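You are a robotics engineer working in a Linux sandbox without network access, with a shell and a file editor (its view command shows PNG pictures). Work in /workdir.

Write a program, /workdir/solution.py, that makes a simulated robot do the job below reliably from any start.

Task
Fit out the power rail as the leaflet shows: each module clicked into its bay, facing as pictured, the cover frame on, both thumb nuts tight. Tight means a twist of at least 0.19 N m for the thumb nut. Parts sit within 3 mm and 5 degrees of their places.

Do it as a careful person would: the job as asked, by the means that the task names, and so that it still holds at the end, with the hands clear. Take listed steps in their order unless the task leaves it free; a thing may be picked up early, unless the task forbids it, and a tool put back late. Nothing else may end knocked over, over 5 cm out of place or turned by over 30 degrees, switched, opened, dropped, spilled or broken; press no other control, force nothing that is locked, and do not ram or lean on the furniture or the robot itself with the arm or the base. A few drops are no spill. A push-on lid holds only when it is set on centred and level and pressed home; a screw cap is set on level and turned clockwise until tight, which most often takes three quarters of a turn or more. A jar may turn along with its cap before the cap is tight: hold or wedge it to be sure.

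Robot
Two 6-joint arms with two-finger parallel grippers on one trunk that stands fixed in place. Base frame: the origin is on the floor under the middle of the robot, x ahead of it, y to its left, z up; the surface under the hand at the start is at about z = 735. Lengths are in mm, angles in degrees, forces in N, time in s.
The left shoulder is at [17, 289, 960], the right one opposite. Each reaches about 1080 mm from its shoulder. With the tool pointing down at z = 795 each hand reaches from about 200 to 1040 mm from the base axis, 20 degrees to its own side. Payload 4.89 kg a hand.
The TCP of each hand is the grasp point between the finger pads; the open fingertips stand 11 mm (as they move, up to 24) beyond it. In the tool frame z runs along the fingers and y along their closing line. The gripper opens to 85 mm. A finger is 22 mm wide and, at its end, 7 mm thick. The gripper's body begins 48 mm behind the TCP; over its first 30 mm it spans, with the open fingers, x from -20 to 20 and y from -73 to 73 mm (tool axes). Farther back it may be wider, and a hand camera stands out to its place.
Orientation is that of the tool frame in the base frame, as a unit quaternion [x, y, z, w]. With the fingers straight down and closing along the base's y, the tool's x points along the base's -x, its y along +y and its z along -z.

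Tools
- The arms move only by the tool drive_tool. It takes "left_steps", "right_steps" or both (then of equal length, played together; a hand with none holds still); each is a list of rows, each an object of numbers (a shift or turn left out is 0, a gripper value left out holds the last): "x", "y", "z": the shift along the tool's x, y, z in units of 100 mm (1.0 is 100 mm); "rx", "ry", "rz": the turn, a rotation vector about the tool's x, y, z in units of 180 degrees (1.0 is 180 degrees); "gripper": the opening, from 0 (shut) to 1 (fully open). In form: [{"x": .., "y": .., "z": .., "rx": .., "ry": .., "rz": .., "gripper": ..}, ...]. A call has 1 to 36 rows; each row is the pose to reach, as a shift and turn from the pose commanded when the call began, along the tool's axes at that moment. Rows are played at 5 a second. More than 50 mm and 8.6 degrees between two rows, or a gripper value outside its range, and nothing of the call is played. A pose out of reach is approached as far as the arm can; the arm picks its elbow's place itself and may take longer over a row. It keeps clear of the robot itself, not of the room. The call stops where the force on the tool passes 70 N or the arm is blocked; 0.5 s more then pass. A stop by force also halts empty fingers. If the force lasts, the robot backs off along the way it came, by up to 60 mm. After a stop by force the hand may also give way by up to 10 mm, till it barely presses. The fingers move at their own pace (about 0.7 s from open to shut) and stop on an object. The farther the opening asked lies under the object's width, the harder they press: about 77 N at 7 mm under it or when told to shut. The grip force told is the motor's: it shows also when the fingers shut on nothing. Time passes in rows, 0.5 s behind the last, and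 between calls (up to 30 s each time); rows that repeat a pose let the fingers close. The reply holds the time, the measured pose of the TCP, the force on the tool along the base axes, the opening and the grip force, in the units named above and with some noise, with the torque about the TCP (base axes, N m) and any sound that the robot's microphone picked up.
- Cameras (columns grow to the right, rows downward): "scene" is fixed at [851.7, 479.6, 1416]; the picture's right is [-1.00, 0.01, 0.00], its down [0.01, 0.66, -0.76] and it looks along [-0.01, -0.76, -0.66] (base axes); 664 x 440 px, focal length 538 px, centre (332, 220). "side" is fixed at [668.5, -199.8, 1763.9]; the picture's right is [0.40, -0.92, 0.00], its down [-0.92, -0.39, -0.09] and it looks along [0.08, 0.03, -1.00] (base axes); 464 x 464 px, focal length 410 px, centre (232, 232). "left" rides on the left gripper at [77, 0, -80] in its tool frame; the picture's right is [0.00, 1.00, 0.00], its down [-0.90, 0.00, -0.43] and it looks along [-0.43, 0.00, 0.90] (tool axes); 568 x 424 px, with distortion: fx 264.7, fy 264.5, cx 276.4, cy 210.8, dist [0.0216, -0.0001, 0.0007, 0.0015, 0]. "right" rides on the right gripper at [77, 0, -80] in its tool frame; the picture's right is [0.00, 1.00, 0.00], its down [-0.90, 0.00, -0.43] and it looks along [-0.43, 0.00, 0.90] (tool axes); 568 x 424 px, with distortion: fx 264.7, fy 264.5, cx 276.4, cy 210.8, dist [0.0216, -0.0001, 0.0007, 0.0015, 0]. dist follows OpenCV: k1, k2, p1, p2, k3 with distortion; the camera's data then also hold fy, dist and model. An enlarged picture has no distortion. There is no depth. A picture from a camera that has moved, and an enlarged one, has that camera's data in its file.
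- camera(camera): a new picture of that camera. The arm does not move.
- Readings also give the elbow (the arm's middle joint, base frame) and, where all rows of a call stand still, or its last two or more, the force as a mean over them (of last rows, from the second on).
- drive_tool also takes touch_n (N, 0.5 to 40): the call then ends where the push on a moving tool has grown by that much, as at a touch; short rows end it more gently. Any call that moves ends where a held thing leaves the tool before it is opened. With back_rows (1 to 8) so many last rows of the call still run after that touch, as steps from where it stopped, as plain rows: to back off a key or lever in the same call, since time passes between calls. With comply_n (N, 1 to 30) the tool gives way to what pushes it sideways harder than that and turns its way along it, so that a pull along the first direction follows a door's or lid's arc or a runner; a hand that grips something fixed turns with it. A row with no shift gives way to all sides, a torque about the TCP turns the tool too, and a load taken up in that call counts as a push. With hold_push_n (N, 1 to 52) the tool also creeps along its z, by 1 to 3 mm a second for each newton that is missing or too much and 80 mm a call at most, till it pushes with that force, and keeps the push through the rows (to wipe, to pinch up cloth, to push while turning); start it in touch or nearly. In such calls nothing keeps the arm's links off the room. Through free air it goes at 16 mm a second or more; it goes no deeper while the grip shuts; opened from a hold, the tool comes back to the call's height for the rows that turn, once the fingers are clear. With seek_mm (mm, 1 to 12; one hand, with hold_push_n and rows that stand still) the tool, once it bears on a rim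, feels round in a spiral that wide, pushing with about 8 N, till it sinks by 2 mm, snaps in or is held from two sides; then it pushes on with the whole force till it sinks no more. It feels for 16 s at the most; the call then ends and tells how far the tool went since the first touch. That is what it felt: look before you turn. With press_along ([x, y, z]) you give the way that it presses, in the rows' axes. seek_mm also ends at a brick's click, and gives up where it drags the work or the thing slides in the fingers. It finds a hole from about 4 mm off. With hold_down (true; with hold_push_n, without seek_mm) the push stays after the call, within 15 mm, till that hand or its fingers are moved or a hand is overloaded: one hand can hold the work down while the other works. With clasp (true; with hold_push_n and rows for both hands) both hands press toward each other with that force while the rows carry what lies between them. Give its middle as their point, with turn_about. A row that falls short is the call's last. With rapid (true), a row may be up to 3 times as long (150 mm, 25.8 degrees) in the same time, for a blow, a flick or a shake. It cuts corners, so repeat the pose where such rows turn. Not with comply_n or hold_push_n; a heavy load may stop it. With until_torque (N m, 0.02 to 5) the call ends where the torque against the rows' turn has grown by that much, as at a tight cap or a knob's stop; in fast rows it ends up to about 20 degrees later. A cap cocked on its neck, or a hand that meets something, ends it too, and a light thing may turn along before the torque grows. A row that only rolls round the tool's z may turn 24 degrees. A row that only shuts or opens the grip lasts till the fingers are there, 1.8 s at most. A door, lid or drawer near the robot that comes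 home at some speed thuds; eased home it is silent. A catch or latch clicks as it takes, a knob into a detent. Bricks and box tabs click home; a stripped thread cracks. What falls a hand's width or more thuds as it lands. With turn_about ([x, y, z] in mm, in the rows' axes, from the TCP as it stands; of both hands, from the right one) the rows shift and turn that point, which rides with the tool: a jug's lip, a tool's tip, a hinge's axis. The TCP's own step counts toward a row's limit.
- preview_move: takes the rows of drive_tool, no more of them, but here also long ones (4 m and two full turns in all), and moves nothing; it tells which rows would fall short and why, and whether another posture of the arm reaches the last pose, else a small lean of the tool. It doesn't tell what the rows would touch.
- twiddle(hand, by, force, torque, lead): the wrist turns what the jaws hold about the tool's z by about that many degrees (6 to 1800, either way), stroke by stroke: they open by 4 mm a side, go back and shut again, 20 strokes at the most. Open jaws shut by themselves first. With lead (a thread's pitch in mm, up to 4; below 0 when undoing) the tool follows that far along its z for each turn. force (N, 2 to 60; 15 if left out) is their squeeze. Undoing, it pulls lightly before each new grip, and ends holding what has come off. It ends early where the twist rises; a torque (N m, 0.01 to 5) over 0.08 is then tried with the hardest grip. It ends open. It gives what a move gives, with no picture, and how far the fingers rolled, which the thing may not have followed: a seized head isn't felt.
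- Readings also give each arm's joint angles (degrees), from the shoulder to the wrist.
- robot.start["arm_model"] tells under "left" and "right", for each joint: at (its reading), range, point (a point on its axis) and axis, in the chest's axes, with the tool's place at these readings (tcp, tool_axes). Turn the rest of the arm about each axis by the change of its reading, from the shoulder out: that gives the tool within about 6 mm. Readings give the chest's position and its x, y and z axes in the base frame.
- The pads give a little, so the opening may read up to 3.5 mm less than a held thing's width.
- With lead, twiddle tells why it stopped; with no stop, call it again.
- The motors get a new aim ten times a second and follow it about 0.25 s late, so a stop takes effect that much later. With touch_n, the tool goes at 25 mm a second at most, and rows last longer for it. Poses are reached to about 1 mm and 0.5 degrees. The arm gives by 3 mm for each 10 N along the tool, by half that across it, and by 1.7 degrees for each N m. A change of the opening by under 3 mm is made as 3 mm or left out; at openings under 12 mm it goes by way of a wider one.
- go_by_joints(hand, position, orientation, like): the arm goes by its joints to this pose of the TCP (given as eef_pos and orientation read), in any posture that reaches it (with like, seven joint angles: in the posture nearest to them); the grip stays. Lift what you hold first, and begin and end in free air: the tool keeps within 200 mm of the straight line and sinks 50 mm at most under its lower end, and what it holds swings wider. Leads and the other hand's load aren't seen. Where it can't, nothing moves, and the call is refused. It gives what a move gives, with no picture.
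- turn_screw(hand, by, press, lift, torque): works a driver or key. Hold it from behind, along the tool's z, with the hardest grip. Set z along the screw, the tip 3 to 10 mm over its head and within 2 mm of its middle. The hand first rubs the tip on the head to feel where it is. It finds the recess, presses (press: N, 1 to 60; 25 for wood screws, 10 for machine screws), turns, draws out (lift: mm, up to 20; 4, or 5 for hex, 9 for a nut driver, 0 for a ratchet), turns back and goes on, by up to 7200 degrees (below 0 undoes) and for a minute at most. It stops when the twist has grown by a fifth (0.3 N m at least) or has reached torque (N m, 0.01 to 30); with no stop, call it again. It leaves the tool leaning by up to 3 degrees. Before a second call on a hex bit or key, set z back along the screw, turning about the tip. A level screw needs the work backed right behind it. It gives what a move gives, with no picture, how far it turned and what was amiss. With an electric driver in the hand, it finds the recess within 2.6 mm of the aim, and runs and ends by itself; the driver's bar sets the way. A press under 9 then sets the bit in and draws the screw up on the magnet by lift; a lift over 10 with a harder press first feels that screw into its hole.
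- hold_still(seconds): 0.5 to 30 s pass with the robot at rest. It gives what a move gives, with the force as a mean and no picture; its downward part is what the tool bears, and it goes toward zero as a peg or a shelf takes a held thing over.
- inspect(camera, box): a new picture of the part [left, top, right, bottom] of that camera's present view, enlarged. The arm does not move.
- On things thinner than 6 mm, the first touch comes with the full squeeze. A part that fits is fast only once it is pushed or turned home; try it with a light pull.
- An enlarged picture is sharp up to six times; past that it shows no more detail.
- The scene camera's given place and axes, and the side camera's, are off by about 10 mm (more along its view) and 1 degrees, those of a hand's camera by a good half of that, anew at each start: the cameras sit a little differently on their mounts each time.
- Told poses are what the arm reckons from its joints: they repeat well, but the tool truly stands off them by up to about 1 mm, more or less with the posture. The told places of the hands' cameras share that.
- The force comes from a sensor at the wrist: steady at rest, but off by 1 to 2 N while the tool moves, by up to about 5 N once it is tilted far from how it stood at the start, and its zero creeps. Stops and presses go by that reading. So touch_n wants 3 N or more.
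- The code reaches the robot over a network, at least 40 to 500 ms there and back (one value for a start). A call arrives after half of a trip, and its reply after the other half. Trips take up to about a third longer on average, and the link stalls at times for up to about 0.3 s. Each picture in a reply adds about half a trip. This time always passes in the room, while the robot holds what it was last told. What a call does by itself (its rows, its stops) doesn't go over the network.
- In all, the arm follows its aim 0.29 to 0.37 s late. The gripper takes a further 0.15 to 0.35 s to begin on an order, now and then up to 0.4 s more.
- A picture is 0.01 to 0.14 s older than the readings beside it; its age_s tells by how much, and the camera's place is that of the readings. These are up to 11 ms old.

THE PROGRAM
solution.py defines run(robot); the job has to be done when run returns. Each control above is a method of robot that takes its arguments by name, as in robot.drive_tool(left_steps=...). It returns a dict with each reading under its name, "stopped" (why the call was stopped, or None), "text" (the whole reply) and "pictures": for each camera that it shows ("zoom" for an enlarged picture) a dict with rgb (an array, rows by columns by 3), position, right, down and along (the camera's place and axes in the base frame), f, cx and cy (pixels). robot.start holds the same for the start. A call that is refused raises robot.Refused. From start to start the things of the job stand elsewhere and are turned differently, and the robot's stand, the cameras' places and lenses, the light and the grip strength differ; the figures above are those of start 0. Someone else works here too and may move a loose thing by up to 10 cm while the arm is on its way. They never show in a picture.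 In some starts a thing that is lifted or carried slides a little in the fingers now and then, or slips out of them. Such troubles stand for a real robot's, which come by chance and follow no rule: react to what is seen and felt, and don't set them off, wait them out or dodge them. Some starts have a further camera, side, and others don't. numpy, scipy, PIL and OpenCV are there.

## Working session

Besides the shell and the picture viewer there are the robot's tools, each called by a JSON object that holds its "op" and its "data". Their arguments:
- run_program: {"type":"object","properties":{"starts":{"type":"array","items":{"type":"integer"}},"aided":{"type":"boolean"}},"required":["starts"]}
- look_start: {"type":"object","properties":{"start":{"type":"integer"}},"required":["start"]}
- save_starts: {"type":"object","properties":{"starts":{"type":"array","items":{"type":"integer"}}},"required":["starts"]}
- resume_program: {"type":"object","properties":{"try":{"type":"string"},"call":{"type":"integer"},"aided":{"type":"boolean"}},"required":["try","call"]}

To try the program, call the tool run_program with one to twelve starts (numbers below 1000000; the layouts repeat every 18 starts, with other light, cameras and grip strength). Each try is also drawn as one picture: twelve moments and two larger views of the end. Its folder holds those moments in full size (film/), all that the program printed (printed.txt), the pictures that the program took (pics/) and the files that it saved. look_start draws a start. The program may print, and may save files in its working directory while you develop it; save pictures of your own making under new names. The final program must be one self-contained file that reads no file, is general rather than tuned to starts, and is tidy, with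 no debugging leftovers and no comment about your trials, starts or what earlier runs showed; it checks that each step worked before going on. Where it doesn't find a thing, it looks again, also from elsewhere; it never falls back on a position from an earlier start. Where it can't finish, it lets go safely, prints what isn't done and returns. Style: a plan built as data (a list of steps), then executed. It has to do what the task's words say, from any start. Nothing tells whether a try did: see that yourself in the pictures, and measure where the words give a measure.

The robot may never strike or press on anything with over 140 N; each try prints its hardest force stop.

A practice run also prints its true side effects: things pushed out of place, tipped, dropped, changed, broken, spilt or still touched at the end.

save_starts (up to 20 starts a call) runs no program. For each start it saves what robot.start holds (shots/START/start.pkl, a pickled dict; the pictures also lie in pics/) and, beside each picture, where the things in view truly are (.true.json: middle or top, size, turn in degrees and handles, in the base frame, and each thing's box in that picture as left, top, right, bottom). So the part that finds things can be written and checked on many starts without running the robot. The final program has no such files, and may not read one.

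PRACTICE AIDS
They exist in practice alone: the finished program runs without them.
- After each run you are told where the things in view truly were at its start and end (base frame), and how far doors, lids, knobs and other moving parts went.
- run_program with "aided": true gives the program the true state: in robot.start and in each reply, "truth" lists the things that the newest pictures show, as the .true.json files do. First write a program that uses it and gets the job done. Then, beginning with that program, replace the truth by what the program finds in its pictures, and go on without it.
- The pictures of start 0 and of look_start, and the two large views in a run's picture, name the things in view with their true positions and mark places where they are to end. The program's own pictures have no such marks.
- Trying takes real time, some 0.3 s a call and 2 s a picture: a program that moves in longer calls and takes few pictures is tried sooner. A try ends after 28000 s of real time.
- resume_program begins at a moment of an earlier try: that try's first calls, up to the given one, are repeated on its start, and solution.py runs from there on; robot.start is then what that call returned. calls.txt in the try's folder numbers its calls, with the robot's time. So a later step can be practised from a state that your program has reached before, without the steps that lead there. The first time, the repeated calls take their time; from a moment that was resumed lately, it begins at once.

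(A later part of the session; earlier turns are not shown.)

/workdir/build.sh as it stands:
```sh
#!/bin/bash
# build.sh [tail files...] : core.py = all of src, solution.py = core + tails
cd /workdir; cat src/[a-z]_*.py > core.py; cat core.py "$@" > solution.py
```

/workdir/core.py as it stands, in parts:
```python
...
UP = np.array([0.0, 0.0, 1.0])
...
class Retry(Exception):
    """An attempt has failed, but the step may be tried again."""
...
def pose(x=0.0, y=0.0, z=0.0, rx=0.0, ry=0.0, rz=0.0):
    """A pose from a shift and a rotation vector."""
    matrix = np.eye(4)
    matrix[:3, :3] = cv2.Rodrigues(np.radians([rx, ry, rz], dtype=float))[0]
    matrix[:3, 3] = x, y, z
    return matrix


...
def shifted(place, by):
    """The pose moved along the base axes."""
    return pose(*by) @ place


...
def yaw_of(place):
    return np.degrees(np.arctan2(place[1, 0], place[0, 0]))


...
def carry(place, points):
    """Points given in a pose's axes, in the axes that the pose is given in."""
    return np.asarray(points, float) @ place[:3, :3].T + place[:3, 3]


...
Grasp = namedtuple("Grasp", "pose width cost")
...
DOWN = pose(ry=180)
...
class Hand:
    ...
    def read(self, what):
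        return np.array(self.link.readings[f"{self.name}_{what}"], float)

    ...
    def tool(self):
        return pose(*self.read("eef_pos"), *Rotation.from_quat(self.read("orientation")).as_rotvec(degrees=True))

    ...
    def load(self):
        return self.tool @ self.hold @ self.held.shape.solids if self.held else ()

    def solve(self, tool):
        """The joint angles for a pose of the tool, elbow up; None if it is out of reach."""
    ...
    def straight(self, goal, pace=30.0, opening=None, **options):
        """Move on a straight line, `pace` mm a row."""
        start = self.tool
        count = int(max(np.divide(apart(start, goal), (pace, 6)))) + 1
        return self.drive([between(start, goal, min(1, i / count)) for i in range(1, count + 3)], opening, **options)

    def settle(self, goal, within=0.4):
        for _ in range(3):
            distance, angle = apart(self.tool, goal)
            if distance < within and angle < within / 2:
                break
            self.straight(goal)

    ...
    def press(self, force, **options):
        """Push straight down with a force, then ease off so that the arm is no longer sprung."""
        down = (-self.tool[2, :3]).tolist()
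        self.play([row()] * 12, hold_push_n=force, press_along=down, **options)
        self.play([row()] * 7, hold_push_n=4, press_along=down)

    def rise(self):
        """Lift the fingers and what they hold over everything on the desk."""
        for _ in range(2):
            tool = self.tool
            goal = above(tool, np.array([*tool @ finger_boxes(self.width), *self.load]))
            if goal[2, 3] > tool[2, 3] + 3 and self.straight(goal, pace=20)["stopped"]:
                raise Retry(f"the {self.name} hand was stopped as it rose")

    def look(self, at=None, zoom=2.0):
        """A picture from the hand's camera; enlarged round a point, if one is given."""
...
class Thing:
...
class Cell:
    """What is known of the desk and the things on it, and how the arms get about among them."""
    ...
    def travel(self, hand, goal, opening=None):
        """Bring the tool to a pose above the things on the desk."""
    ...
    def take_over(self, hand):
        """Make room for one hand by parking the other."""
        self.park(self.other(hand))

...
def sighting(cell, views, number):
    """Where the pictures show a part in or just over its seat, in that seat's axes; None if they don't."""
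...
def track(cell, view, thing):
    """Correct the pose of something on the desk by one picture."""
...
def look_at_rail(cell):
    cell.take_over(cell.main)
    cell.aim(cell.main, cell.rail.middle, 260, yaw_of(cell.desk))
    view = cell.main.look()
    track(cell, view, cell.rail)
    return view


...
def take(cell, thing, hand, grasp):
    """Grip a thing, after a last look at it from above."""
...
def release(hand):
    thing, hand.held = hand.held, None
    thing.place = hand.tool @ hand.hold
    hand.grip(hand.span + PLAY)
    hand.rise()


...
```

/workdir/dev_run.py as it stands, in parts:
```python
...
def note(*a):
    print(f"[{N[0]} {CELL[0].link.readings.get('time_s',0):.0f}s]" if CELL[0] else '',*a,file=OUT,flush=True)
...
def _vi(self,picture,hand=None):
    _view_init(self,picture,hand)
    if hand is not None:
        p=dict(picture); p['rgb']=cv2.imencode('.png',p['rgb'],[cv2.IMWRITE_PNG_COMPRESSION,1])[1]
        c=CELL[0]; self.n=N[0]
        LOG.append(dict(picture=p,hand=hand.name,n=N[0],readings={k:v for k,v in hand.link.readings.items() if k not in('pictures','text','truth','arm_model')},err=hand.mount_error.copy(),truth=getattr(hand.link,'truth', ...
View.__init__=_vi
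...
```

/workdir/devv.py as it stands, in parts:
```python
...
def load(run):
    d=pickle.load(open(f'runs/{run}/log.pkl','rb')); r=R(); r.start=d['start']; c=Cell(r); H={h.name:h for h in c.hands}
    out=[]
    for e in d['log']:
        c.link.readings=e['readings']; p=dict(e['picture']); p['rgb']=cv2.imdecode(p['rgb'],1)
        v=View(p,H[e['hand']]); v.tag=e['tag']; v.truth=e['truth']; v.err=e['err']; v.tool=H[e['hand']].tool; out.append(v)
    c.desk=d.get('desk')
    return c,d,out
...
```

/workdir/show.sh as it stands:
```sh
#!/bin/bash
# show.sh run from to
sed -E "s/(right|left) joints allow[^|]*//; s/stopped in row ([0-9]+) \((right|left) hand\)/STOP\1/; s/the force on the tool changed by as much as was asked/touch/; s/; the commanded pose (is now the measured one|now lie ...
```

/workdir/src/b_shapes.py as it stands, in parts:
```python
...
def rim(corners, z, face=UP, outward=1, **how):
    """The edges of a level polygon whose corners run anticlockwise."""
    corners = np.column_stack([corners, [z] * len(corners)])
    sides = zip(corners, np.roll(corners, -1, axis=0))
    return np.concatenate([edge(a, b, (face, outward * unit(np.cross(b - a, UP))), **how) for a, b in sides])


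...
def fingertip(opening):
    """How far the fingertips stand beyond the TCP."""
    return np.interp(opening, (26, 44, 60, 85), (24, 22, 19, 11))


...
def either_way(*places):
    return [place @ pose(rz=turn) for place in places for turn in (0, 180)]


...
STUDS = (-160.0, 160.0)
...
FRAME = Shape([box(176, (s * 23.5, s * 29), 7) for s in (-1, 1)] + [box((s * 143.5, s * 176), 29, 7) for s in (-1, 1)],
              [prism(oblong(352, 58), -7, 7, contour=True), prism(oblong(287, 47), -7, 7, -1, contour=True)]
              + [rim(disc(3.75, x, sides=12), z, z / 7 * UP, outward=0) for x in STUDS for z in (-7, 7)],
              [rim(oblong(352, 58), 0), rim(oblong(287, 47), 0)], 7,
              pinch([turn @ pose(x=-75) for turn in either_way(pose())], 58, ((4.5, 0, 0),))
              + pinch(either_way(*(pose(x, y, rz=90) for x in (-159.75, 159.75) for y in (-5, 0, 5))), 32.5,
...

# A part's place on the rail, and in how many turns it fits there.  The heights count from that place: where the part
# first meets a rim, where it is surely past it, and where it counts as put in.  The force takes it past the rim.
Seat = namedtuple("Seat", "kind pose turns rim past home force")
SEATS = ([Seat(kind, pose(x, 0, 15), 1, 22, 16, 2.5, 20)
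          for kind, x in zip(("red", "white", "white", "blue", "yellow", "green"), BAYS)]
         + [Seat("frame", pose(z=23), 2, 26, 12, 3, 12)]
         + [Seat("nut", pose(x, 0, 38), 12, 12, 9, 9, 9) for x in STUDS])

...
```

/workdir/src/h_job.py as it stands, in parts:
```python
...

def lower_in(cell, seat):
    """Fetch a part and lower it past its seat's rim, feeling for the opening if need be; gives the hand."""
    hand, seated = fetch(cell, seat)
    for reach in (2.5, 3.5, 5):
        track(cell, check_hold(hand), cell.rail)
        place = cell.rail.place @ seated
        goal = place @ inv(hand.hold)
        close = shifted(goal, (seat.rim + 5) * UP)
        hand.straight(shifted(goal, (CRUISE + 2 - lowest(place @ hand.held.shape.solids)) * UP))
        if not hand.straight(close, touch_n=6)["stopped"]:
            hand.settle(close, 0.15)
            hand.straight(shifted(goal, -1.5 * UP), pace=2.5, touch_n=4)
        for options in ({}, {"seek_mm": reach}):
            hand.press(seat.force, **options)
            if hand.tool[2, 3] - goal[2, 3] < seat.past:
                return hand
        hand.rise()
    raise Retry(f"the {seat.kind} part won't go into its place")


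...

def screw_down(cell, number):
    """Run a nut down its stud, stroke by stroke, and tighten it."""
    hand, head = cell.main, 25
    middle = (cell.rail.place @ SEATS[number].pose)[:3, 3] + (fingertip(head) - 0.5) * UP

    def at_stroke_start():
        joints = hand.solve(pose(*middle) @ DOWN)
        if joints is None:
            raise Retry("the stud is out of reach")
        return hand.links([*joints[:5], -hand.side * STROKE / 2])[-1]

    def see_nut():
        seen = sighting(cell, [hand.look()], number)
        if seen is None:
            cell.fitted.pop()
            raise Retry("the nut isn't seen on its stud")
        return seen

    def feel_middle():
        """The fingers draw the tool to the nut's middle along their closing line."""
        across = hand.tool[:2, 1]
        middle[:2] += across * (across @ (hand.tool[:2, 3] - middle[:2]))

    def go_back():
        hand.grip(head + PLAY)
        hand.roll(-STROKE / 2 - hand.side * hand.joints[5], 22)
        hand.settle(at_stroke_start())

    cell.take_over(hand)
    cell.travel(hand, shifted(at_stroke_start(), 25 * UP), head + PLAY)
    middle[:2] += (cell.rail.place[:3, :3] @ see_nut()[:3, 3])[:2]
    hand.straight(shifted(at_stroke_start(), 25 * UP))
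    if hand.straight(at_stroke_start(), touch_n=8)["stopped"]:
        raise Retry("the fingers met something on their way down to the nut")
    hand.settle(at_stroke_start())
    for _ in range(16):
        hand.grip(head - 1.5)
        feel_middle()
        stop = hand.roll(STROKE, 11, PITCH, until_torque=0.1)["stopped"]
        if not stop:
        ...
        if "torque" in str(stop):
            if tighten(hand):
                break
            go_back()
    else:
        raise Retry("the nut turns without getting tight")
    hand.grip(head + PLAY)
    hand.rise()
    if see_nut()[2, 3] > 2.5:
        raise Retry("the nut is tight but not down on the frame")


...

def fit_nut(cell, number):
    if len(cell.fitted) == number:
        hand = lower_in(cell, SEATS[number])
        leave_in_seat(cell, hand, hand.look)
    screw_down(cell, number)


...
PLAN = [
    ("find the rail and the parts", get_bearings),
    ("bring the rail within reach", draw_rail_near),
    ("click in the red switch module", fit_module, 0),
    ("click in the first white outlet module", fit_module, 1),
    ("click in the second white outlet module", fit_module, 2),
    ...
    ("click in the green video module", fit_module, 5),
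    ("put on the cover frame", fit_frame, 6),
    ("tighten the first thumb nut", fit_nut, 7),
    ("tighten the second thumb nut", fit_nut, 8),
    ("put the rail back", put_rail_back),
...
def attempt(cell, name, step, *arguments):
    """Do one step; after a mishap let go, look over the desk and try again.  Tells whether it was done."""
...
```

```bash
cd /workdir && ./show.sh 013_start8 470 640 230; ls runs/013_start8 runs/013_start8/film
```

```text
[476 1130s] r {'until_torque': 0.1} -> [841.6, 6.7, 819.7] F [-0.5, -0.7, -0.4] M [0.1, -0.07, -0.04] w 25.6 
[483 1150s] r {'until_torque': 0.1} -> [841.5, 6.7, 820.6] F [0.4, -0.2, 0.0] M [0.06, -0.01, -0.11] w 25.0 STOP20: the torque grew by the amount asked | stopped in row 20 (right hand): the torque grew by the amount asked
[513 1195s] tighten True M [ 0.15 -0.02 0.34]
[516 1198s] sighting [-0.3 0.3 3.6] sh 0.73 nut at [841.6 5.5 800.6] err [-0.4 -1.5 2.6] yaw -77.8/44.0 tilt 0.0/1
[532 1224s] sighting None sh 0.24 nut at [ 908.7 -306.2 797. ] err [ 199.7 -212.2 54. ] yaw -77.9/-136.0 tilt 0.0/0
[532 1224s] survey 
 rail at [ 875.2 -149.8 772. ] err [0.2 0.2 0. ] yaw -77.9/-78.0 tilt 0.0/0
 nut at [708.3 -93.6 743. ] err [-0.7 0.4 0. ] yaw -32.5/-136.0 tilt 0.0/0
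[535 1242s] sighting [-0.2 -0.1 0.1] sh 0.83 nut at [841.7 6.9 797.1] err [-0.3 -0.1 -0.9] yaw -77.9/44.0 tilt 0.0/1
[537 1246s] r {'touch_n': 8} -> [841.1, 7.2, 820.1] F [-0.4, -0.8, -0.3] M [0.13, -0.04, -0.02] w 36.8 
[542 1254s] r {'until_torque': 0.1} -> [841.3, 7.1, 820.4] F [0, -0.1, -0.5] M [0.03, 0, -0.12] w 25.0 STOP3: the torque grew by the amount asked | stopped in row 3 (right hand): the torque grew by the amount asked
[550 1267s] tighten True M [0.08 0.07 0.27]
[553 1271s] sighting [-0.2 -0.2 0.6] sh 0.83 nut at [841.6 6.8 797.6] err [-0.4 -0.2 -0.4] yaw -77.9/44.0 tilt 0.0/1
[553 1271s] ===== tighten the second thumb nut
[558 1284s] examine nut at [708.6 -93.6 743. ] err [-0.4 0.4 0. ] yaw 28.2/-136.0 tilt 0.0/0
[560 1290s] track nut at [707.8 -93.2 743. ] err [-1.2 0.8 0. ] yaw 28.2/-136.0 tilt 0.0/0 sh 0.76
[562 1296s] r {'touch_n': 10} -> [708.1, -92.8, 762.4] F [-0.7, -0.7, -0.5] M [0.12, -0.1, -0.01] w 37.1 
[566 1303s] take nut right lean 0 cost 0 w 25.0/25 j [ 16. 46. 83. 129. 90. -12.]
[568 1305s] check_hold nut at [707.9 -93.8 823. ] err [-1.1 0.2 0. ] yaw 28.5/-136.0 tilt 0.2/0 sh 0.87 w 25.0
[570 1309s] check_hold nut at [ 907.5 -307.3 822.4] err [-0.5 -0.3 0.4] yaw 101.9/-63.0 tilt 0.1/0 sh 0.76 w 25.0
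[570 1309s] track rail at [ 875. -149.3 772. ] err [-0. 0.7 0. ] yaw -77.8/-78.0 tilt 0.0/0 sh 0.66
[572 1313s] r {'touch_n': 6} -> [909.4, -305.9, 833.8] F [-0.4, -0.6, -0.9] M [0.1, -0.01, -0.03] w 25.0 
[576 1319s] r {'touch_n': 4} -> [909.6, -306, 831.7] F [-0.6, -0.4, 0.6] M [0.04, -0.08, -0.02] w 25.0 STOP4: touch | stopped in row 4 (right hand): the force on the tool changed by as much as was asked
[577 1322s] r {'hold_push_n': 9, } -> [909.8, -305.9, 831.6] F [-2.8, -0.4, 8.4] M [0, -0.11, -0.03] w 25.0 
[578 1324s] r {'hold_push_n': 4, } -> [909.9, -305.9, 831.6] F [-1.2, -0.4, 3.5] M [0.03, -0.09, -0.03] w 25.0 
[579 1342s] r {'hold_push_n': 9, 'seek_mm': 2.5} -> [908.1, -306.7, 831.7] F [0.8, -4, 7.7] M [-0.08, -0.01, -0.04] w 25.0 | the right tool went since the first touch: [-1.6, -0.9, 0.0]
[580 1344s] r {'hold_push_n': 4, } -> [908, -305.7, 831.8] F [-0.2, -2.1, 3.0] M [0.05, 0, -0.02] w 25.0 
[582 1346s] check_hold nut at [ 907.5 -304.8 820.6] err [-0.5 -0.8 0.6] yaw 102.1/-62.0 tilt 0.2/1 sh 0.76 w 25.0
[582 1346s] track rail at [ 875.2 -148.2 772. ] err [-0.8 1.8 0. ] yaw -77.9/-78.0 tilt 0.0/0 sh 0.70
[584 1349s] r {'touch_n': 6} -> [908.3, -304.9, 833.3] F [0.2, -0.8, -1.0] M [0.12, 0.04, -0.01] w 25.0 
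[588 1356s] r {'touch_n': 4} -> [908.5, -304.8, 831.7] F [-0.3, -0.4, 0.4] M [0.07, -0.03, -0.01] w 25.0 STOP4: touch | stopped in row 4 (right hand): the force on the tool changed by as much as was asked
[589 1359s] r {'hold_push_n': 9, } -> [908.7, -304.7, 831.6] F [-3, -0.4, 8.4] M [0.02, -0.06, -0.02] w 25.0 
[590 1361s] r {'hold_push_n': 4, } -> [908.9, -304.7, 831.6] F [-1.3, -0.4, 3.3] M [0.05, -0.07, 0.0] w 25.0 
[591 1378s] r {'hold_push_n': 9, 'seek_mm': 3.5} -> [910.1, -302.4, 831.6] F [-3.6, -0.3, 6.9] M [0.09, 0.02, -0.06] w 25.0 | the right tool went since the first touch: [1.3, 2.3, -0.1]
[592 1381s] r {'hold_push_n': 4, } -> [910.5, -302.7, 831.6] F [-1.6, 0.3, 3.4] M [0.14, -0.03, -0.05] w 25.0 
[594 1382s] check_hold nut at [ 910.4 -302.8 820.8] err [-0.6 0.2 0.8] yaw 101.9/-63.0 tilt 0.2/1 sh 0.82 w 25.0
[594 1382s] track rail at [ 875.4 -148.6 772. ] err [-0.6 1.4 0. ] yaw -78.2/-78.0 tilt 0.0/0 sh 0.69
[596 1386s] r {'touch_n': 6} -> [908.3, -305.1, 834.8] F [-0.4, -0.8, -0.9] M [0.12, -0.04, -0.03] w 25.0 
[600 1392s] r {'touch_n': 4} -> [908.2, -304.7, 831.7] F [-0.6, -0.7, 0.4] M [0.12, -0.06, -0.02] w 25.0 STOP4: touch | stopped in row 4 (right hand): the force on the tool changed by as much as was asked
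[601 1396s] r {'hold_push_n': 9, } -> [908.4, -304.6, 831.7] F [-2.6, -0.4, 8.0] M [-0.01, 0.01, -0.04] w 25.0 
[602 1398s] r {'hold_push_n': 4, } -> [908.6, -304.6, 831.7] F [-0.9, -0.4, 3.1] M [0.05, 0, -0.02] w 25.0 
[603 1415s] r {'hold_push_n': 9, 'seek_mm': 5} -> [911.4, -299.3, 831.3] F [-3.2, 0.7, 6.3] M [0.13, 0.03, -0.03] w 25.0 | the right tool went since the first touch: [2.7, 5.4, -0.2]
[604 1418s] r {'hold_push_n': 4, } -> [912, -300, 831.4] F [-1.3, -0.6, 2.6] M [0.13, -0.08, -0.03] w 25.0 
[607 1428s] r {'touch_n': 5} -> [711.1, -103.7, 763.7] F [-0.7, -0.6, -0.2] M [0.11, -0.09, -0.02] w 25.0 STOP23: touch | stopped in row 23 (right hand): the force on the tool changed by as much as was asked
[609 1432s] release ok
[625 1461s] sighting None sh 0.34 nut at [ 909.1 -305.9 797. ] err [ 198.1 -202.9 54. ] yaw -77.9/-75.0 tilt 0.0/0
[625 1461s] survey 
 rail at [ 875.6 -149.5 772. ] err [-0.4 0.5 0. ] yaw -77.9/-78.0 tilt 0.0/0
 nut at [ 711.1 -103.9 743. ] err [ 0.1 -0.9 -0. ] yaw -33.3/-75.0 tilt 0.0/0
[629 1476s] examine nut at [ 711.3 -103.3 742.9] err [ 0.3 -0.3 -0.1] yaw 49.5/-75.0 tilt 0.0/0
[631 1482s] track nut at [ 710.6 -103.6 742.9] err [-0.4 -0.6 -0.1] yaw 49.4/-75.0 tilt 0.0/0 sh 0.85
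[633 1488s] r {'touch_n': 10} -> [710.9, -103.1, 762.5] F [-0.5, -0.6, 0.1] M [0.11, -0.07, -0.02] w 37.1 
[637 1495s] take nut right lean 0 cost 0 w 25.6/25 j [ 15. 46. 83. 129. 90. -4.]
[639 1497s] check_hold nut at [ 710.9 -103.5 823. ] err [-0.1 0.5 0. ] yaw 49.7/-75.0 tilt 0.4/0 sh 0.81 w 25.6
runs/013_start8:
calls.txt
dev.txt
film
film.png
log.pkl
pics
printed.txt
solution.py

runs/013_start8/film:
00_0s.png
01_53s.png
02_148s.png
03_236s.png
04_387s.png
05_594s.png
06_911s.png
07_1130s.png
08_1392s.png
09_1721s.png
10_2360s.png
11_2746s.png
```

```bash
cd /workdir && sed -n 345,353p runs/013_start8/calls.txt; for s in 0 15 16; do ./show.sh 013_start$s 0 700 200 | awk '/===== tighten/{p=1} p' | grep -E "=====|hold_push_n': 9|touch_n': 4|take nut|sighting|tighten" | cut -c1-150; done
```

```text
345 778.5 s drive_tool
346 784.3 s drive_tool
347 786.6 s drive_tool
348 789.2 s drive_tool
349 790.9 s drive_tool
350 795.1 s drive_tool
351 795.4 s camera
352 799.4 s drive_tool
353 799.6 s camera
[372 836s] ===== tighten the first thumb nut
[385 866s] take nut right lean 0 cost 0 w 25.2/25 j [ 10. 48. 78. 126. 90. 105.]
[396 886s] r {'touch_n': 4} -> [852, -22.4, 827.3] F [0.2, -0.1, -1.6] M [0.02, 0.04, 0.0] w 25.2 STOP5: touch | stopped in row 5 (right hand): the fo
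[397 890s] r {'hold_push_n': 9, } -> [851.8, -22.6, 822.1] F [-1.3, -0.8, 6.9] M [-0.03, 0.15, -0.01] w 25.2 
[401 896s] sighting [-0.1 0.2 5.7] sh 0.96 nut at [852. -22.4 802.7] err [-0. 0.6 -0.3] yaw -78.0/-160.0 tilt 0.0/0
[403 899s] sighting [-0.1 -0.1 5.2] sh 0.96 nut at [851.7 -22.4 802.2] err [-0.3 0.6 -0.8] yaw -78.0/-160.0 tilt 0.0/0
[470 1070s] tighten True M [ 0.02 -0.19 0.39]
[473 1073s] sighting [-0.1 -0.2 -0.4] sh 0.81 nut at [851.6 -22.5 796.6] err [-0.4 0.5 -0.4] yaw -78.0/-172.0 tilt 0.0/0
[473 1073s] ===== tighten the second thumb nut
[486 1111s] take nut right lean 30 cost 0.5 w 24.7/25 j [ -7. 62. 51. 95. 114. -51.]
[492 1122s] r {'touch_n': 4} -> [813.2, -334.9, 772.1] F [0.5, 0.1, 0.3] M [-0.06, 0.1, -0.03] w 24.7 STOP21: touch | stopped in row 21 (right hand): 
[505 1152s] take nut right lean 0 cost 0 w 25.2/25 j [ -4. 49. 77. 125. 90. -28.]
[515 1168s] r {'touch_n': 4} -> [919.1, -335.3, 827.6] F [-0.6, -0.8, -0.7] M [-0.02, -0.07, 0.0] w 25.2 STOP5: touch | stopped in row 5 (right hand):
[516 1171s] r {'hold_push_n': 9, } -> [918.9, -335.3, 822.4] F [-1.9, -3.5, 8.4] M [0.01, 0.19, 0.03] w 25.2 
[520 1178s] sighting [-0.2 -0.4 5.4] sh 0.98 nut at [ 918.9 -335. 802.4] err [-0.1 1. -0.6] yaw -77.5/63.0 tilt 0.0/0
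[522 1180s] sighting [-0.1 -0.5 4.9] sh 0.83 nut at [ 918.8 -335.1 801.9] err [-0.2 0.9 -1.1] yaw -77.5/63.0 tilt 0.0/0
[597 1367s] tighten True M [ 0.16 -0.2 0.3 ]
[600 1371s] sighting [-0. -0.6 -0.2] sh 0.85 nut at [ 918.7 -335.2 796.8] err [ 0.7 -0.2 -0.2] yaw -77.5/54.0 tilt 0.0/0
[600 1371s] ===== put the rail back
[618 1413s] ===== take the hands away
[302 621s] ===== tighten the first thumb nut
[314 646s] take nut left lean 0 cost 0 w 24.7/25 j [ -2. 38. 99. 138. 90. 78.]
[324 662s] l {'touch_n': 4} -> [740.9, 590.6, 829.4] F [0, -0.2, 0.1] M [0.03, 0.04, 0.01] w 24.7 STOP4: touch | stopped in row 4 (left hand): the for
[325 665s] l {'hold_push_n': 9, } -> [740.3, 590.4, 824.0] F [-3.1, -1, 8.8] M [0.06, -0.05, 0.03] w 24.7 
[329 670s] sighting [-0.1 0.1 5.2] sh 0.91 nut at [740.5 590.8 802.2] err [ 0.5 -0.2 -0.8] yaw -51.1/-156.0 tilt 0.0/0
[332 678s] sighting [-0.2 -0.4 7.6] sh 0.96 nut at [740.1 590.5 804.6] err [ 0.1 -0.5 1.6] yaw -51.1/-156.0 tilt 0.0/0
[396 834s] tighten True M [ 0.15 -0.01 0.36]
[399 838s] sighting [-0.1 -0.2 1.4] sh 0.94 nut at [740.3 590.5 798.4] err [ 0.3 -0.5 1.4] yaw -51.1/-164.0 tilt 0.0/0
[399 838s] ===== tighten the second thumb nut
[412 871s] take nut left lean 0 cost 0 w 25.2/25 j [ 5. 47. 81. 128. 90. -120.]
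[423 891s] l {'touch_n': 4} -> [942.5, 343.4, 822.8] F [1.7, -2, 0.7] M [-0.08, -0.16, -0.01] w 25.2 STOP7: touch | stopped in row 7 (left hand): the 
[424 894s] l {'hold_push_n': 9, } -> [942.4, 343.5, 822.7] F [-0.5, -1.8, 9.0] M [-0.09, -0.1, -0.03] w 25.2 
[428 899s] sighting [ 0.1 -0.7 5.8] sh 0.94 nut at [941.6 343.7 802.8] err [-0.4 0.7 -0.2] yaw -50.8/20.0 tilt 0.0/0
[430 901s] sighting [ 0.1 -0.3 5.1] sh 0.96 nut at [941.8 343.9 802.1] err [-0.2 0.9 -0.9] yaw -50.8/20.0 tilt 0.0/0
[503 1072s] tighten True M [-0.06 0.15 0.3 ]
[506 1075s] sighting [ 0.1 -0.6 -0.5] sh 0.92 nut at [941.6 343.8 796.5] err [-0.4 0.8 -0.5] yaw -50.8/12.0 tilt 0.0/0
[506 1075s] ===== put the rail back
[506 1075s] ===== take the hands away
[349 820s] ===== tighten the first thumb nut
[361 850s] take nut right lean 8 cost 0 w 25.5/25 j [ 23. 60. 56. 124. 88. -20.]
[371 867s] r {'touch_n': 4} -> [890.5, -67.3, 827.6] F [-1.5, 0.2, -0.4] M [-0.03, -0.23, -0.02] w 25.2 STOP5: touch | stopped in row 5 (right hand): 
[372 870s] r {'hold_push_n': 9, } -> [890.1, -67.5, 823.3] F [-1.7, 0.1, 8.6] M [0.02, 0.09, 0.01] w 25.2 
[376 877s] sighting [-0.3 -0.2 5.4] sh 0.92 nut at [890.2 -64.5 802.4] err [ 0.2 0.5 -0.6] yaw -89.9/22.0 tilt 0.0/0
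[378 881s] sighting [-0.2 -0.2 5.9] sh 0.94 nut at [890.2 -64.7 802.9] err [ 0.2 0.3 -0.1] yaw -89.9/22.0 tilt 0.0/0
[443 1059s] tighten True M [-0.21 -0.06 0.37]
[446 1063s] sighting [-0.2 -0. -0.2] sh 0.79 nut at [890.3 -64.6 796.8] err [ 0.3 0.4 -0.2] yaw -89.9/13.0 tilt 0.0/0
[446 1063s] ===== tighten the second thumb nut
[459 1096s] take nut right lean 30 cost 1 w 24.9/25 j [ -2. 42. 114. 186. 90. 1.]
[478 1131s] sighting None sh 0.20 nut at [ 892.4 -384.6 797. ] err [225.4 -78.6 54. ] yaw -89.6/163.0 tilt 0.0/0
[490 1164s] take nut right lean 0 cost 0 w 24.9/25 j [ -2. 36. 104. 140. 90. -117.]
[500 1183s] r {'touch_n': 4} -> [893.1, -383.8, 829.3] F [-1.3, 0, 0.6] M [-0.02, -0.17, 0.04] w 24.9 STOP5: touch | stopped in row 5 (right hand): th
[501 1186s] r {'hold_push_n': 9, } -> [893.3, -383.8, 829.2] F [-3.2, 0.2, 9.7] M [-0.03, -0.05, 0.03] w 24.9 
[503 1195s] r {'hold_push_n': 9, 'seek_mm': 2.5} -> [891.6, -385.9, 823.3] F [-0.7, -0.4, 1.7] M [-0.03, -0.21, 0.04] w 24.9 STOP12: it sank and bears
[507 1202s] sighting [-0. -0.8 5. ] sh 0.94 nut at [ 891.6 -384. 802. ] err [ 0.6 1. -1. ] yaw -89.3/138.0 tilt 0.0/0
[509 1205s] sighting [ 0.4 -0.9 5.7] sh 0.91 nut at [ 891.5 -384.5 802.7] err [ 0.5 0.5 -0.3] yaw -89.3/138.0 tilt 0.0/0
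[577 1393s] tighten True M [-0.07 -0.15 0.31]
[580 1397s] sighting [ 0.4 -0.9 0.2] sh 0.83 nut at [ 891.5 -384.4 797.2] err [0.5 0.6 0.2] yaw -89.3/132.0 tilt 0.0/0
[580 1397s] ===== put the rail back
[598 1444s] ===== take the hands away
```

```bash
cd /workdir && python - <<'E'
import re
p='src/b_shapes.py'; s=open(p).read()
s=s.replace('''# A part's place on the rail, and in how many turns it fits there.  The heights count from that place: where the part
# first meets a rim, where it is surely past it, and where it counts as put in.  The force takes it past the rim.
Seat = namedtuple("Seat", "kind pose turns rim past home force")''','''# A part's place on the rail, and in how many turns it fits there.  The heights count from that place: where the part
# first meets a rim, where it is past all rims, and where it may be let go.  The force takes it past a rim.
Seat = namedtuple("Seat", "kind pose turns rim past home force")''')
s=s.replace('''[Seat("frame", pose(z=23), 2, 26, 12, 3, 12)]''','''[Seat("frame", pose(z=23), 2, 26, 2.2, 17, 12)]''')
s=s.replace('''[Seat("nut", pose(x, 0, 38), 12, 12, 9, 9, 9) for x in STUDS])''','''[Seat("nut", pose(x, 0, 38), 12, 12, 8, 9, 9) for x in STUDS])''')
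open(p,'w').write(s)

p='src/h_job.py'; s=open(p).read()
s=s.replace('''def lower_in(cell, seat):
    """Fetch a part and lower it past its seat's rim, feeling for the opening if need be; gives the hand."""''','''def work_down(hand, seat, goal, reach):
    """Press a part down, and feel round for the opening as long as that gets it deeper; gives the height left."""
    hand.press(seat.force)
    height, before = hand.tool[2, 3] - goal[2, 3], math.inf
    while seat.past < height < before - 2:
        hand.press(seat.force, seek_mm=reach)
        height, before = hand.tool[2, 3] - goal[2, 3], height
    return height


def lower_in(cell, seat):
    """Fetch a part and lower it past its seat's rim; gives the hand."""''')
s=s.replace('''        for options in ({}, {"seek_mm": reach}):
            hand.press(seat.force, **options)
            if hand.tool[2, 3] - goal[2, 3] < seat.past:
                return hand
        hand.rise()''','''        if work_down(hand, seat, goal, reach) < max(seat.past, seat.home):
            return hand
        hand.rise()''')
s=s.replace('''def screw_down(cell, number):''','''def press_frame_end(cell, seat, stud):
    """Press on the frame with a finger to each side of a stud, till that end is felt to lie on the rail."""
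    hand, opening = cell.main, 32
    top = cell.rail.place @ seat.pose @ pose(stud, 0, FRAME.top + fingertip(opening)) @ DOWN
    goals = [goal for goal in either_way(top) if hand.solve(goal) is not None]
    if not goals:
        raise Retry("the stud is out of reach")
    goal = min(goals, key=lambda goal: abs(hand.solve(goal)[5]))
    close = shifted(goal, (seat.rim + 8) * UP)
    cell.take_over(hand)
    cell.travel(hand, close, opening)
    for reach in (2.5, 3.5, 5):
        hand.straight(shifted(goal, -3 * UP), pace=4, touch_n=4)
        height = work_down(hand, seat, goal, reach)
        hand.straight(close)
        if height < seat.past:
            return
    raise Retry("the frame is caught on a stud")


def screw_down(cell, number):''')
s=s.replace('''    def see_nut():
        seen = sighting(cell, [hand.look()], number)
''','''    def see_nut():
        view = hand.look()
        track(cell, view, cell.rail)
        seen = sighting(cell, [view], number)
''')
s=s.replace('''    middle = (cell.rail.place @ SEATS[number].pose)[:3, 3] + (fingertip(head) - 0.5) * UP

    def at_stroke_start():
        joints = hand.solve(pose(*middle) @ DOWN)
''','''
    def at_stroke_start():
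        middle = carry(cell.rail.place @ SEATS[number].pose, (0, 0, fingertip(head) - 0.5))
        joints = hand.solve(pose(*middle) @ DOWN)
''')
s=s.replace('''        across = hand.tool[:2, 1]
        middle[:2] += across * (across @ (hand.tool[:2, 3] - middle[:2]))
''','''        across, off = hand.tool[:2, 1], (hand.tool - at_stroke_start())[:2, 3]
        cell.rail.place = shifted(cell.rail.place, (*across * (across @ off), 0))
''')
s=s.replace('''    middle[:2] += (cell.rail.place[:3, :3] @ see_nut()[:3, 3])[:2]
''','''    cell.rail.place = cell.rail.place @ pose(*see_nut()[:2, 3])
''')
s=s.replace('''    if see_nut()[2, 3] > 2.5:''','''    if see_nut()[2, 3] > 3:''')
s=s.replace('''def fit_nut(cell, number):''','''def press_frame_home(cell, number):
    for stud in STUDS:
        press_frame_end(cell, SEATS[number], stud)


def fit_nut(cell, number):''')
s=s.replace('''    ("put on the cover frame", fit_frame, 6),
''','''    ("put on the cover frame", fit_frame, 6),
    ("press the cover frame home", press_frame_home, 6),
''')
open(p,'w').write(s)
E
grep -n "cell.rail.place @ pose(\*see_nut" src/h_job.py
cat > mkresume.py <<'E'
"""mkresume.py out.py 'run:call:code' ... : a dev tail that restores the state of an earlier try"""
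import sys,pickle,base64,zlib,numpy as np
cases=[]
for a in sys.argv[2:]:
    run,call,code=a.split(':',2); call=int(call)
    d=pickle.load(open(f'runs/{run}/log.pkl','rb'))
    st=[e for e in d['log'] if e['n']<=call][-1]['state']
    start={k:v for k,v in d['start'].items() if k not in('truth','text')}
    start['pictures']={c:dict(p,rgb=np.zeros_like(p['rgb'])) for c,p in start['pictures'].items()}
    t=float([l for l in open(f'runs/{run}/calls.txt') if l.split()[0]==str(call)][0].split()[1])
    cases.append(dict(t=t,start=start,state=st,code=code.replace('\\n','\n'),call=call))
blob=base64.b64encode(zlib.compress(pickle.dumps(cases)))
open(sys.argv[1],'w').write(f'''
import base64,zlib
CASES=pickle.loads(zlib.decompress(base64.b64decode({blob!r})))
class Proxy:
    def __init__(s,r,start): s._r=r; s.start=start
    def __getattr__(s,k): return getattr(s._r,k)
def _run(robot):
    case=min(CASES,key=lambda c:abs(c['t']-robot.start['time_s'])); st=case['state']; N[0]=case['call']
    c=cell=Cell(Proxy(robot,case['start'])); c.link.readings=robot.start; H={{h.name:h for h in c.hands}}; CELL[0]=c
    c.desk=st['desk']; c.mat=Thing('mat',st['mat']); c.rail=Thing('rail',st['rail']); c.rail_home=st['home']
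    c.loose=[Thing(*t) for t in st['loose']]; c.fitted=[Thing(k,c.rail.place@s) for k,s in st['fitted']]; c.main=H[st['main']]
    for n,h in st['hands'].items():
        H[n].mount_error=h['err']; H[n].calibrated=h['cal']; H[n].hold=h['hold']; H[n].span=h['span']
        if h['held']: H[n].held=c.loose[h['held'][1]] if h['held'][1]>=0 else c.rail
    hand=next((h for h in c.hands if h.held),c.main)
    def steps(a,b=None):
        for step in PLAN[a:b]:
            if not attempt(c,*step): print('FAILED',step[0]); break
    exec(case['code'],dict(globals(),cell=c,hand=hand,steps=steps))
''')
E
C='leave_in_seat(cell,hand,lambda:look_at_rail(cell)) if 0 else None\nt=hand.held\nrelease(hand)\ncell.loose.remove(t)\nsighting(cell,[look_at_rail(cell)],6)\ncell.fitted.append(t)\nsteps(9,10)\nsighting(cell,[look_at_rail(cell)],6)'
python mkresume.py dev_res.py "013_start8:347:$C" "013_start8:345:$C" "013_start0:366:$C" "013_start15:295:$C" && ./build.sh dev_run.py dev_res.py && python -c "import solution" && rm -f dev.txt; grep -n "^3[46][567] " runs/013_start0/calls.txt
```

```text
197:    cell.rail.place = cell.rail.place @ pose(*see_nut()[:2, 3])
345:345 780.9 s drive_tool
346:346 781.1 s camera
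347:347 784.2 s drive_tool
365:365 820.1 s drive_tool
366:366 822.4 s drive_tool
367:367 826.0 s drive_tool
```

```bash
cd /workdir && python - <<'E'
p='src/h_job.py'; s=open(p).read()
s=s.replace('''    cell.rail.place = cell.rail.place @ pose(*see_nut()[:2, 3])
''','''    seen = see_nut()
    cell.rail.place = cell.rail.place @ pose(*seen[:2, 3])
''')
open(p,'w').write(s)
E
./build.sh dev_run.py dev_res.py
```

```text
(no output)
```

{"op": "resume_program", "data": {"try": "013_start8", "call": 347, "aided": true}}

```text
start 8: the program ran to its end; ended at 839 s after 19 calls; force stops 0; side effects: none; picture: runs/014_start8/film.png
truly, at the start (base frame, mm): power rail middle [923.0, -165.0, 772.0], turned -90.0 degrees; cover frame middle [1040.0, -267.0, 750.0], turned -92.0 degrees; red switch module middle [813.0, -195.0, 762.0], turned -36.0 degrees; white outlet module middle [1015.0, 26.0, 762.0], turned 38.0 degrees; white outlet module middle [682.0, -227.0, 754.0], turned -119.0 degrees; blue charger module middle [988.0, -505.0, 754.0], turned 163.0 degrees; yellow network module middle [765.0, -43.0, 762.0], turned -177.0 degrees; green video module middle [878.0, -381.0, 762.0], turned -95.0 degrees; thumb nut middle [855.0, 66.0, 751.0], turned 131.0 degrees; thumb nut middle [709.0, -94.0, 743.0], turned -136.0 degrees; red porch middle [788.0, 162.0, 761.0], turned -90.0 degrees; mast middle [783.0, 233.0, 768.0], turned 0.0 degrees; beige work board middle [918.0, -165.0, 739.0], turned -90.0 degrees; site sign middle [818.0, 295.0, 762.0], turned -90.0 degrees; green roof middle [866.0, 152.0, 748.0], turned -90.0 degrees; white roof middle [856.0, 233.0, 748.0], turned -90.0 degrees
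truly, at the end (base frame, mm): power rail middle [875.0, -150.0, 772.0], turned -78.0 degrees; cover frame middle [876.0, -150.0, 782.0], turned 102.0 degrees; red switch module middle [850.0, -32.0, 774.0], turned -78.0 degrees; white outlet module middle [860.0, -79.0, 774.0], turned -78.0 degrees; white outlet module middle [870.0, -126.0, 774.0], turned -78.0 degrees; blue charger module middle [881.0, -173.0, 774.0], turned -78.0 degrees; yellow network module middle [891.0, -220.0, 774.0], turned -78.0 degrees; green video module middle [901.0, -267.0, 774.0], turned -78.0 degrees; thumb nut middle [856.0, 66.0, 751.0], turned 131.0 degrees; thumb nut middle [709.0, -94.0, 743.0], turned -136.0 degrees; beige work board middle [919.0, -165.0, 739.0], turned -90.0 degrees; green roof middle [866.0, 152.0, 748.0], turned -90.0 degrees; red porch middle [788.0, 162.0, 761.0], turned -90.0 degrees; power rail leaflet middle [1189.0, -165.0, 868.0], turned -90.0 degrees; orange bridge storey middle [1003.0, 150.0, 753.0], turned 0.0 degrees; white roof middle [856.0, 233.0, 748.0], turned -90.0 degrees
```

```bash
cd /workdir; ./show.sh 014_start8 0 900 220; cat runs/014_start8/printed.txt
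```

```text
[349 791s] release ok
[351 795s] track rail at [ 875.5 -149.2 772. ] err [0.5 0.8 0. ] yaw -77.9/-78.0 tilt 0.0/0 sh 0.72
[351 795s] sighting [0.1 0. 8. ] sh 0.57 frame at [ 875.6 -149.3 790. ] err [-0.4 0.7 1. ] yaw -77.0/102.0 tilt 0.1/2
[351 795s] ===== press the cover frame home
[353 803s] r {'touch_n': 4} -> [842.3, 7, 812.8] F [-0.2, 0.3, 1.3] M [-0.03, -0.03, -0.01] w 32.0 STOP11: touch | stopped in row 11 (right hand): the force on the tool changed by as much as was asked
[354 806s] r {'hold_push_n': 12, } -> [842.4, 7.1, 812.6] F [-2.3, -0.7, 12.2] M [-0.13, 0.07, -0.01] w 32.3 
[355 809s] r {'hold_push_n': 4, } -> [842.4, 7, 812.7] F [-1, -0.1, 3.8] M [-0.05, -0.01, -0.03] w 32.0 
[359 820s] r {'touch_n': 4} -> [909.1, -305.7, 826.3] F [-0.4, 0.1, 0.5] M [0.01, -0.01, -0.02] w 32.0 STOP8: touch | stopped in row 8 (right hand): the force on the tool changed by as much as was asked
[360 824s] r {'hold_push_n': 12, } -> [909.3, -305.6, 826.1] F [-2.8, 0.9, 12.1] M [-0.16, 0.11, -0.02] w 32.3 
[361 826s] r {'hold_push_n': 4, } -> [909.3, -305.7, 826.3] F [-1, 0.2, 3.3] M [-0.06, 0.03, -0.01] w 32.0 
[362 831s] r {'hold_push_n': 12, 'seek_mm': 2.5} -> [909, -306.6, 812.1] F [-1.1, -0.3, 1.6] M [0.04, -0.03, -0.03] w 32.0 STOP12: it sank and bears again, or is held from two sides | the right tool went since the first 
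[363 833s] r {'hold_push_n': 4, } -> [909.2, -306.5, 812.0] F [-1, -0.7, 3.6] M [0.09, -0.07, -0.01] w 32.0 
[366 838s] track rail at [ 875.8 -149.3 772. ] err [0.8 0.7 0. ] yaw -78.0/-78.0 tilt 0.0/0 sh 0.86
[366 838s] sighting [-0. 0.1 -0.8] sh 0.85 frame at [ 875.9 -149.3 781.2] err [-0.1 0.7 -0.8] yaw -77.9/102.0 tilt 0.0/0
[366 838s] cpu 2.63919505
```

```bash
cd /workdir && cat > /tmp/code.txt <<'E'
seated=SEATS[6].pose@pose(rz=180) if abs(yaw_of(inv(cell.rail.place)@hand.tool@hand.hold))>90 else SEATS[6].pose
t=hand.held
for off in ((0,0,0),(0.6,0.6,0),(0,1.5,0.4),(2,-2,0)):
    hand.straight(shifted(hand.tool,40*UP),pace=5)
    goal=cell.rail.place@seated@pose(off[0],off[1],0,rz=off[2])@inv(hand.hold)
    hand.settle(shifted(goal,40*UP),0.15)
    hand.straight(goal,pace=2.5,touch_n=4)
    note('put',off,hand.tool[2,3]-goal[2,3])
    release(hand)
    cell.loose.remove(t)
    sighting(cell,[look_at_rail(cell)],6)
    cell.fitted.append(t)
    steps(9,10)
    sighting(cell,[look_at_rail(cell)],6)
    cell.fitted.pop(); t.place=cell.rail.place@seated; cell.loose.append(t)
    g=FRAME.grasps[0]
    g=Grasp(inv(hand.hold),58,0)
    take(cell,t,hand,g)
E
python mkresume.py dev_res.py "013_start8:347:$(cat /tmp/code.txt)" && ./build.sh dev_run.py dev_res.py
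```

```text
(no output)
```

{"op": "resume_program", "data": {"try": "013_start8", "call": 347, "aided": true}}

```text
start 8: the program ran to its end; ended at 1084 s after 122 calls; force stops 0; side effects: rail module4 is still touched; picture: runs/015_start8/film.png
truly, at the start (base frame, mm): power rail middle [923.0, -165.0, 772.0], turned -90.0 degrees; cover frame middle [1040.0, -267.0, 750.0], turned -92.0 degrees; red switch module middle [813.0, -195.0, 762.0], turned -36.0 degrees; white outlet module middle [1015.0, 26.0, 762.0], turned 38.0 degrees; white outlet module middle [682.0, -227.0, 754.0], turned -119.0 degrees; blue charger module middle [988.0, -505.0, 754.0], turned 163.0 degrees; yellow network module middle [765.0, -43.0, 762.0], turned -177.0 degrees; green video module middle [878.0, -381.0, 762.0], turned -95.0 degrees; thumb nut middle [855.0, 66.0, 751.0], turned 131.0 degrees; thumb nut middle [709.0, -94.0, 743.0], turned -136.0 degrees; red porch middle [788.0, 162.0, 761.0], turned -90.0 degrees; mast middle [783.0, 233.0, 768.0], turned 0.0 degrees; beige work board middle [918.0, -165.0, 739.0], turned -90.0 degrees; site sign middle [818.0, 295.0, 762.0], turned -90.0 degrees; green roof middle [866.0, 152.0, 748.0], turned -90.0 degrees; white roof middle [856.0, 233.0, 748.0], turned -90.0 degrees
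truly, at the end (base frame, mm): power rail middle [876.0, -149.0, 772.0], turned -78.0 degrees; cover frame middle [781.0, -171.0, 750.0], turned 103.0 degrees; red switch module middle [851.0, -32.0, 774.0], turned -78.0 degrees; white outlet module middle [861.0, -79.0, 774.0], turned -78.0 degrees; white outlet module middle [871.0, -126.0, 774.0], turned -78.0 degrees; blue charger module middle [881.0, -173.0, 774.0], turned -78.0 degrees; yellow network module middle [891.0, -220.0, 774.0], turned -78.0 degrees; green video module middle [901.0, -267.0, 774.0], turned -78.0 degrees; thumb nut middle [856.0, 66.0, 751.0], turned 131.0 degrees; thumb nut middle [709.0, -94.0, 743.0], turned -136.0 degrees; beige work board middle [919.0, -165.0, 739.0], turned -90.0 degrees; power rail leaflet middle [1189.0, -165.0, 868.0], turned -90.0 degrees; green roof middle [866.0, 152.0, 748.0], turned -90.0 degrees; orange bridge storey middle [1003.0, 150.0, 753.0], turned 0.0 degrees; red porch middle [788.0, 162.0, 761.0], turned -90.0 degrees
Traceback (most recent call last):
  File "solution.py", line 1728, in run
    try: _run(robot)
         ~~~~^^^^^^^
  File "solution.py", line 1752, in _run
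    exec(case['code'],dict(globals(),cell=c,hand=hand,steps=steps))
    ~~~~^^^^^^^^^^^^^^^^^^^^^^^^^^^^^^^^^^^^^^^^^^^^^^^^^^^^^^^^^^^
  File "<string>", line 18, in <module>
  File "solution.py", line 1698, in g
    try: r=f(*a,**k)
           ~^^^^^^^^
  File "solution.py", line 1302, in take
    raise Retry(f"the fingers didn't close on the {thing.kind} part")
<run_path>.Retry: the fingers didn't close on the frame part
```

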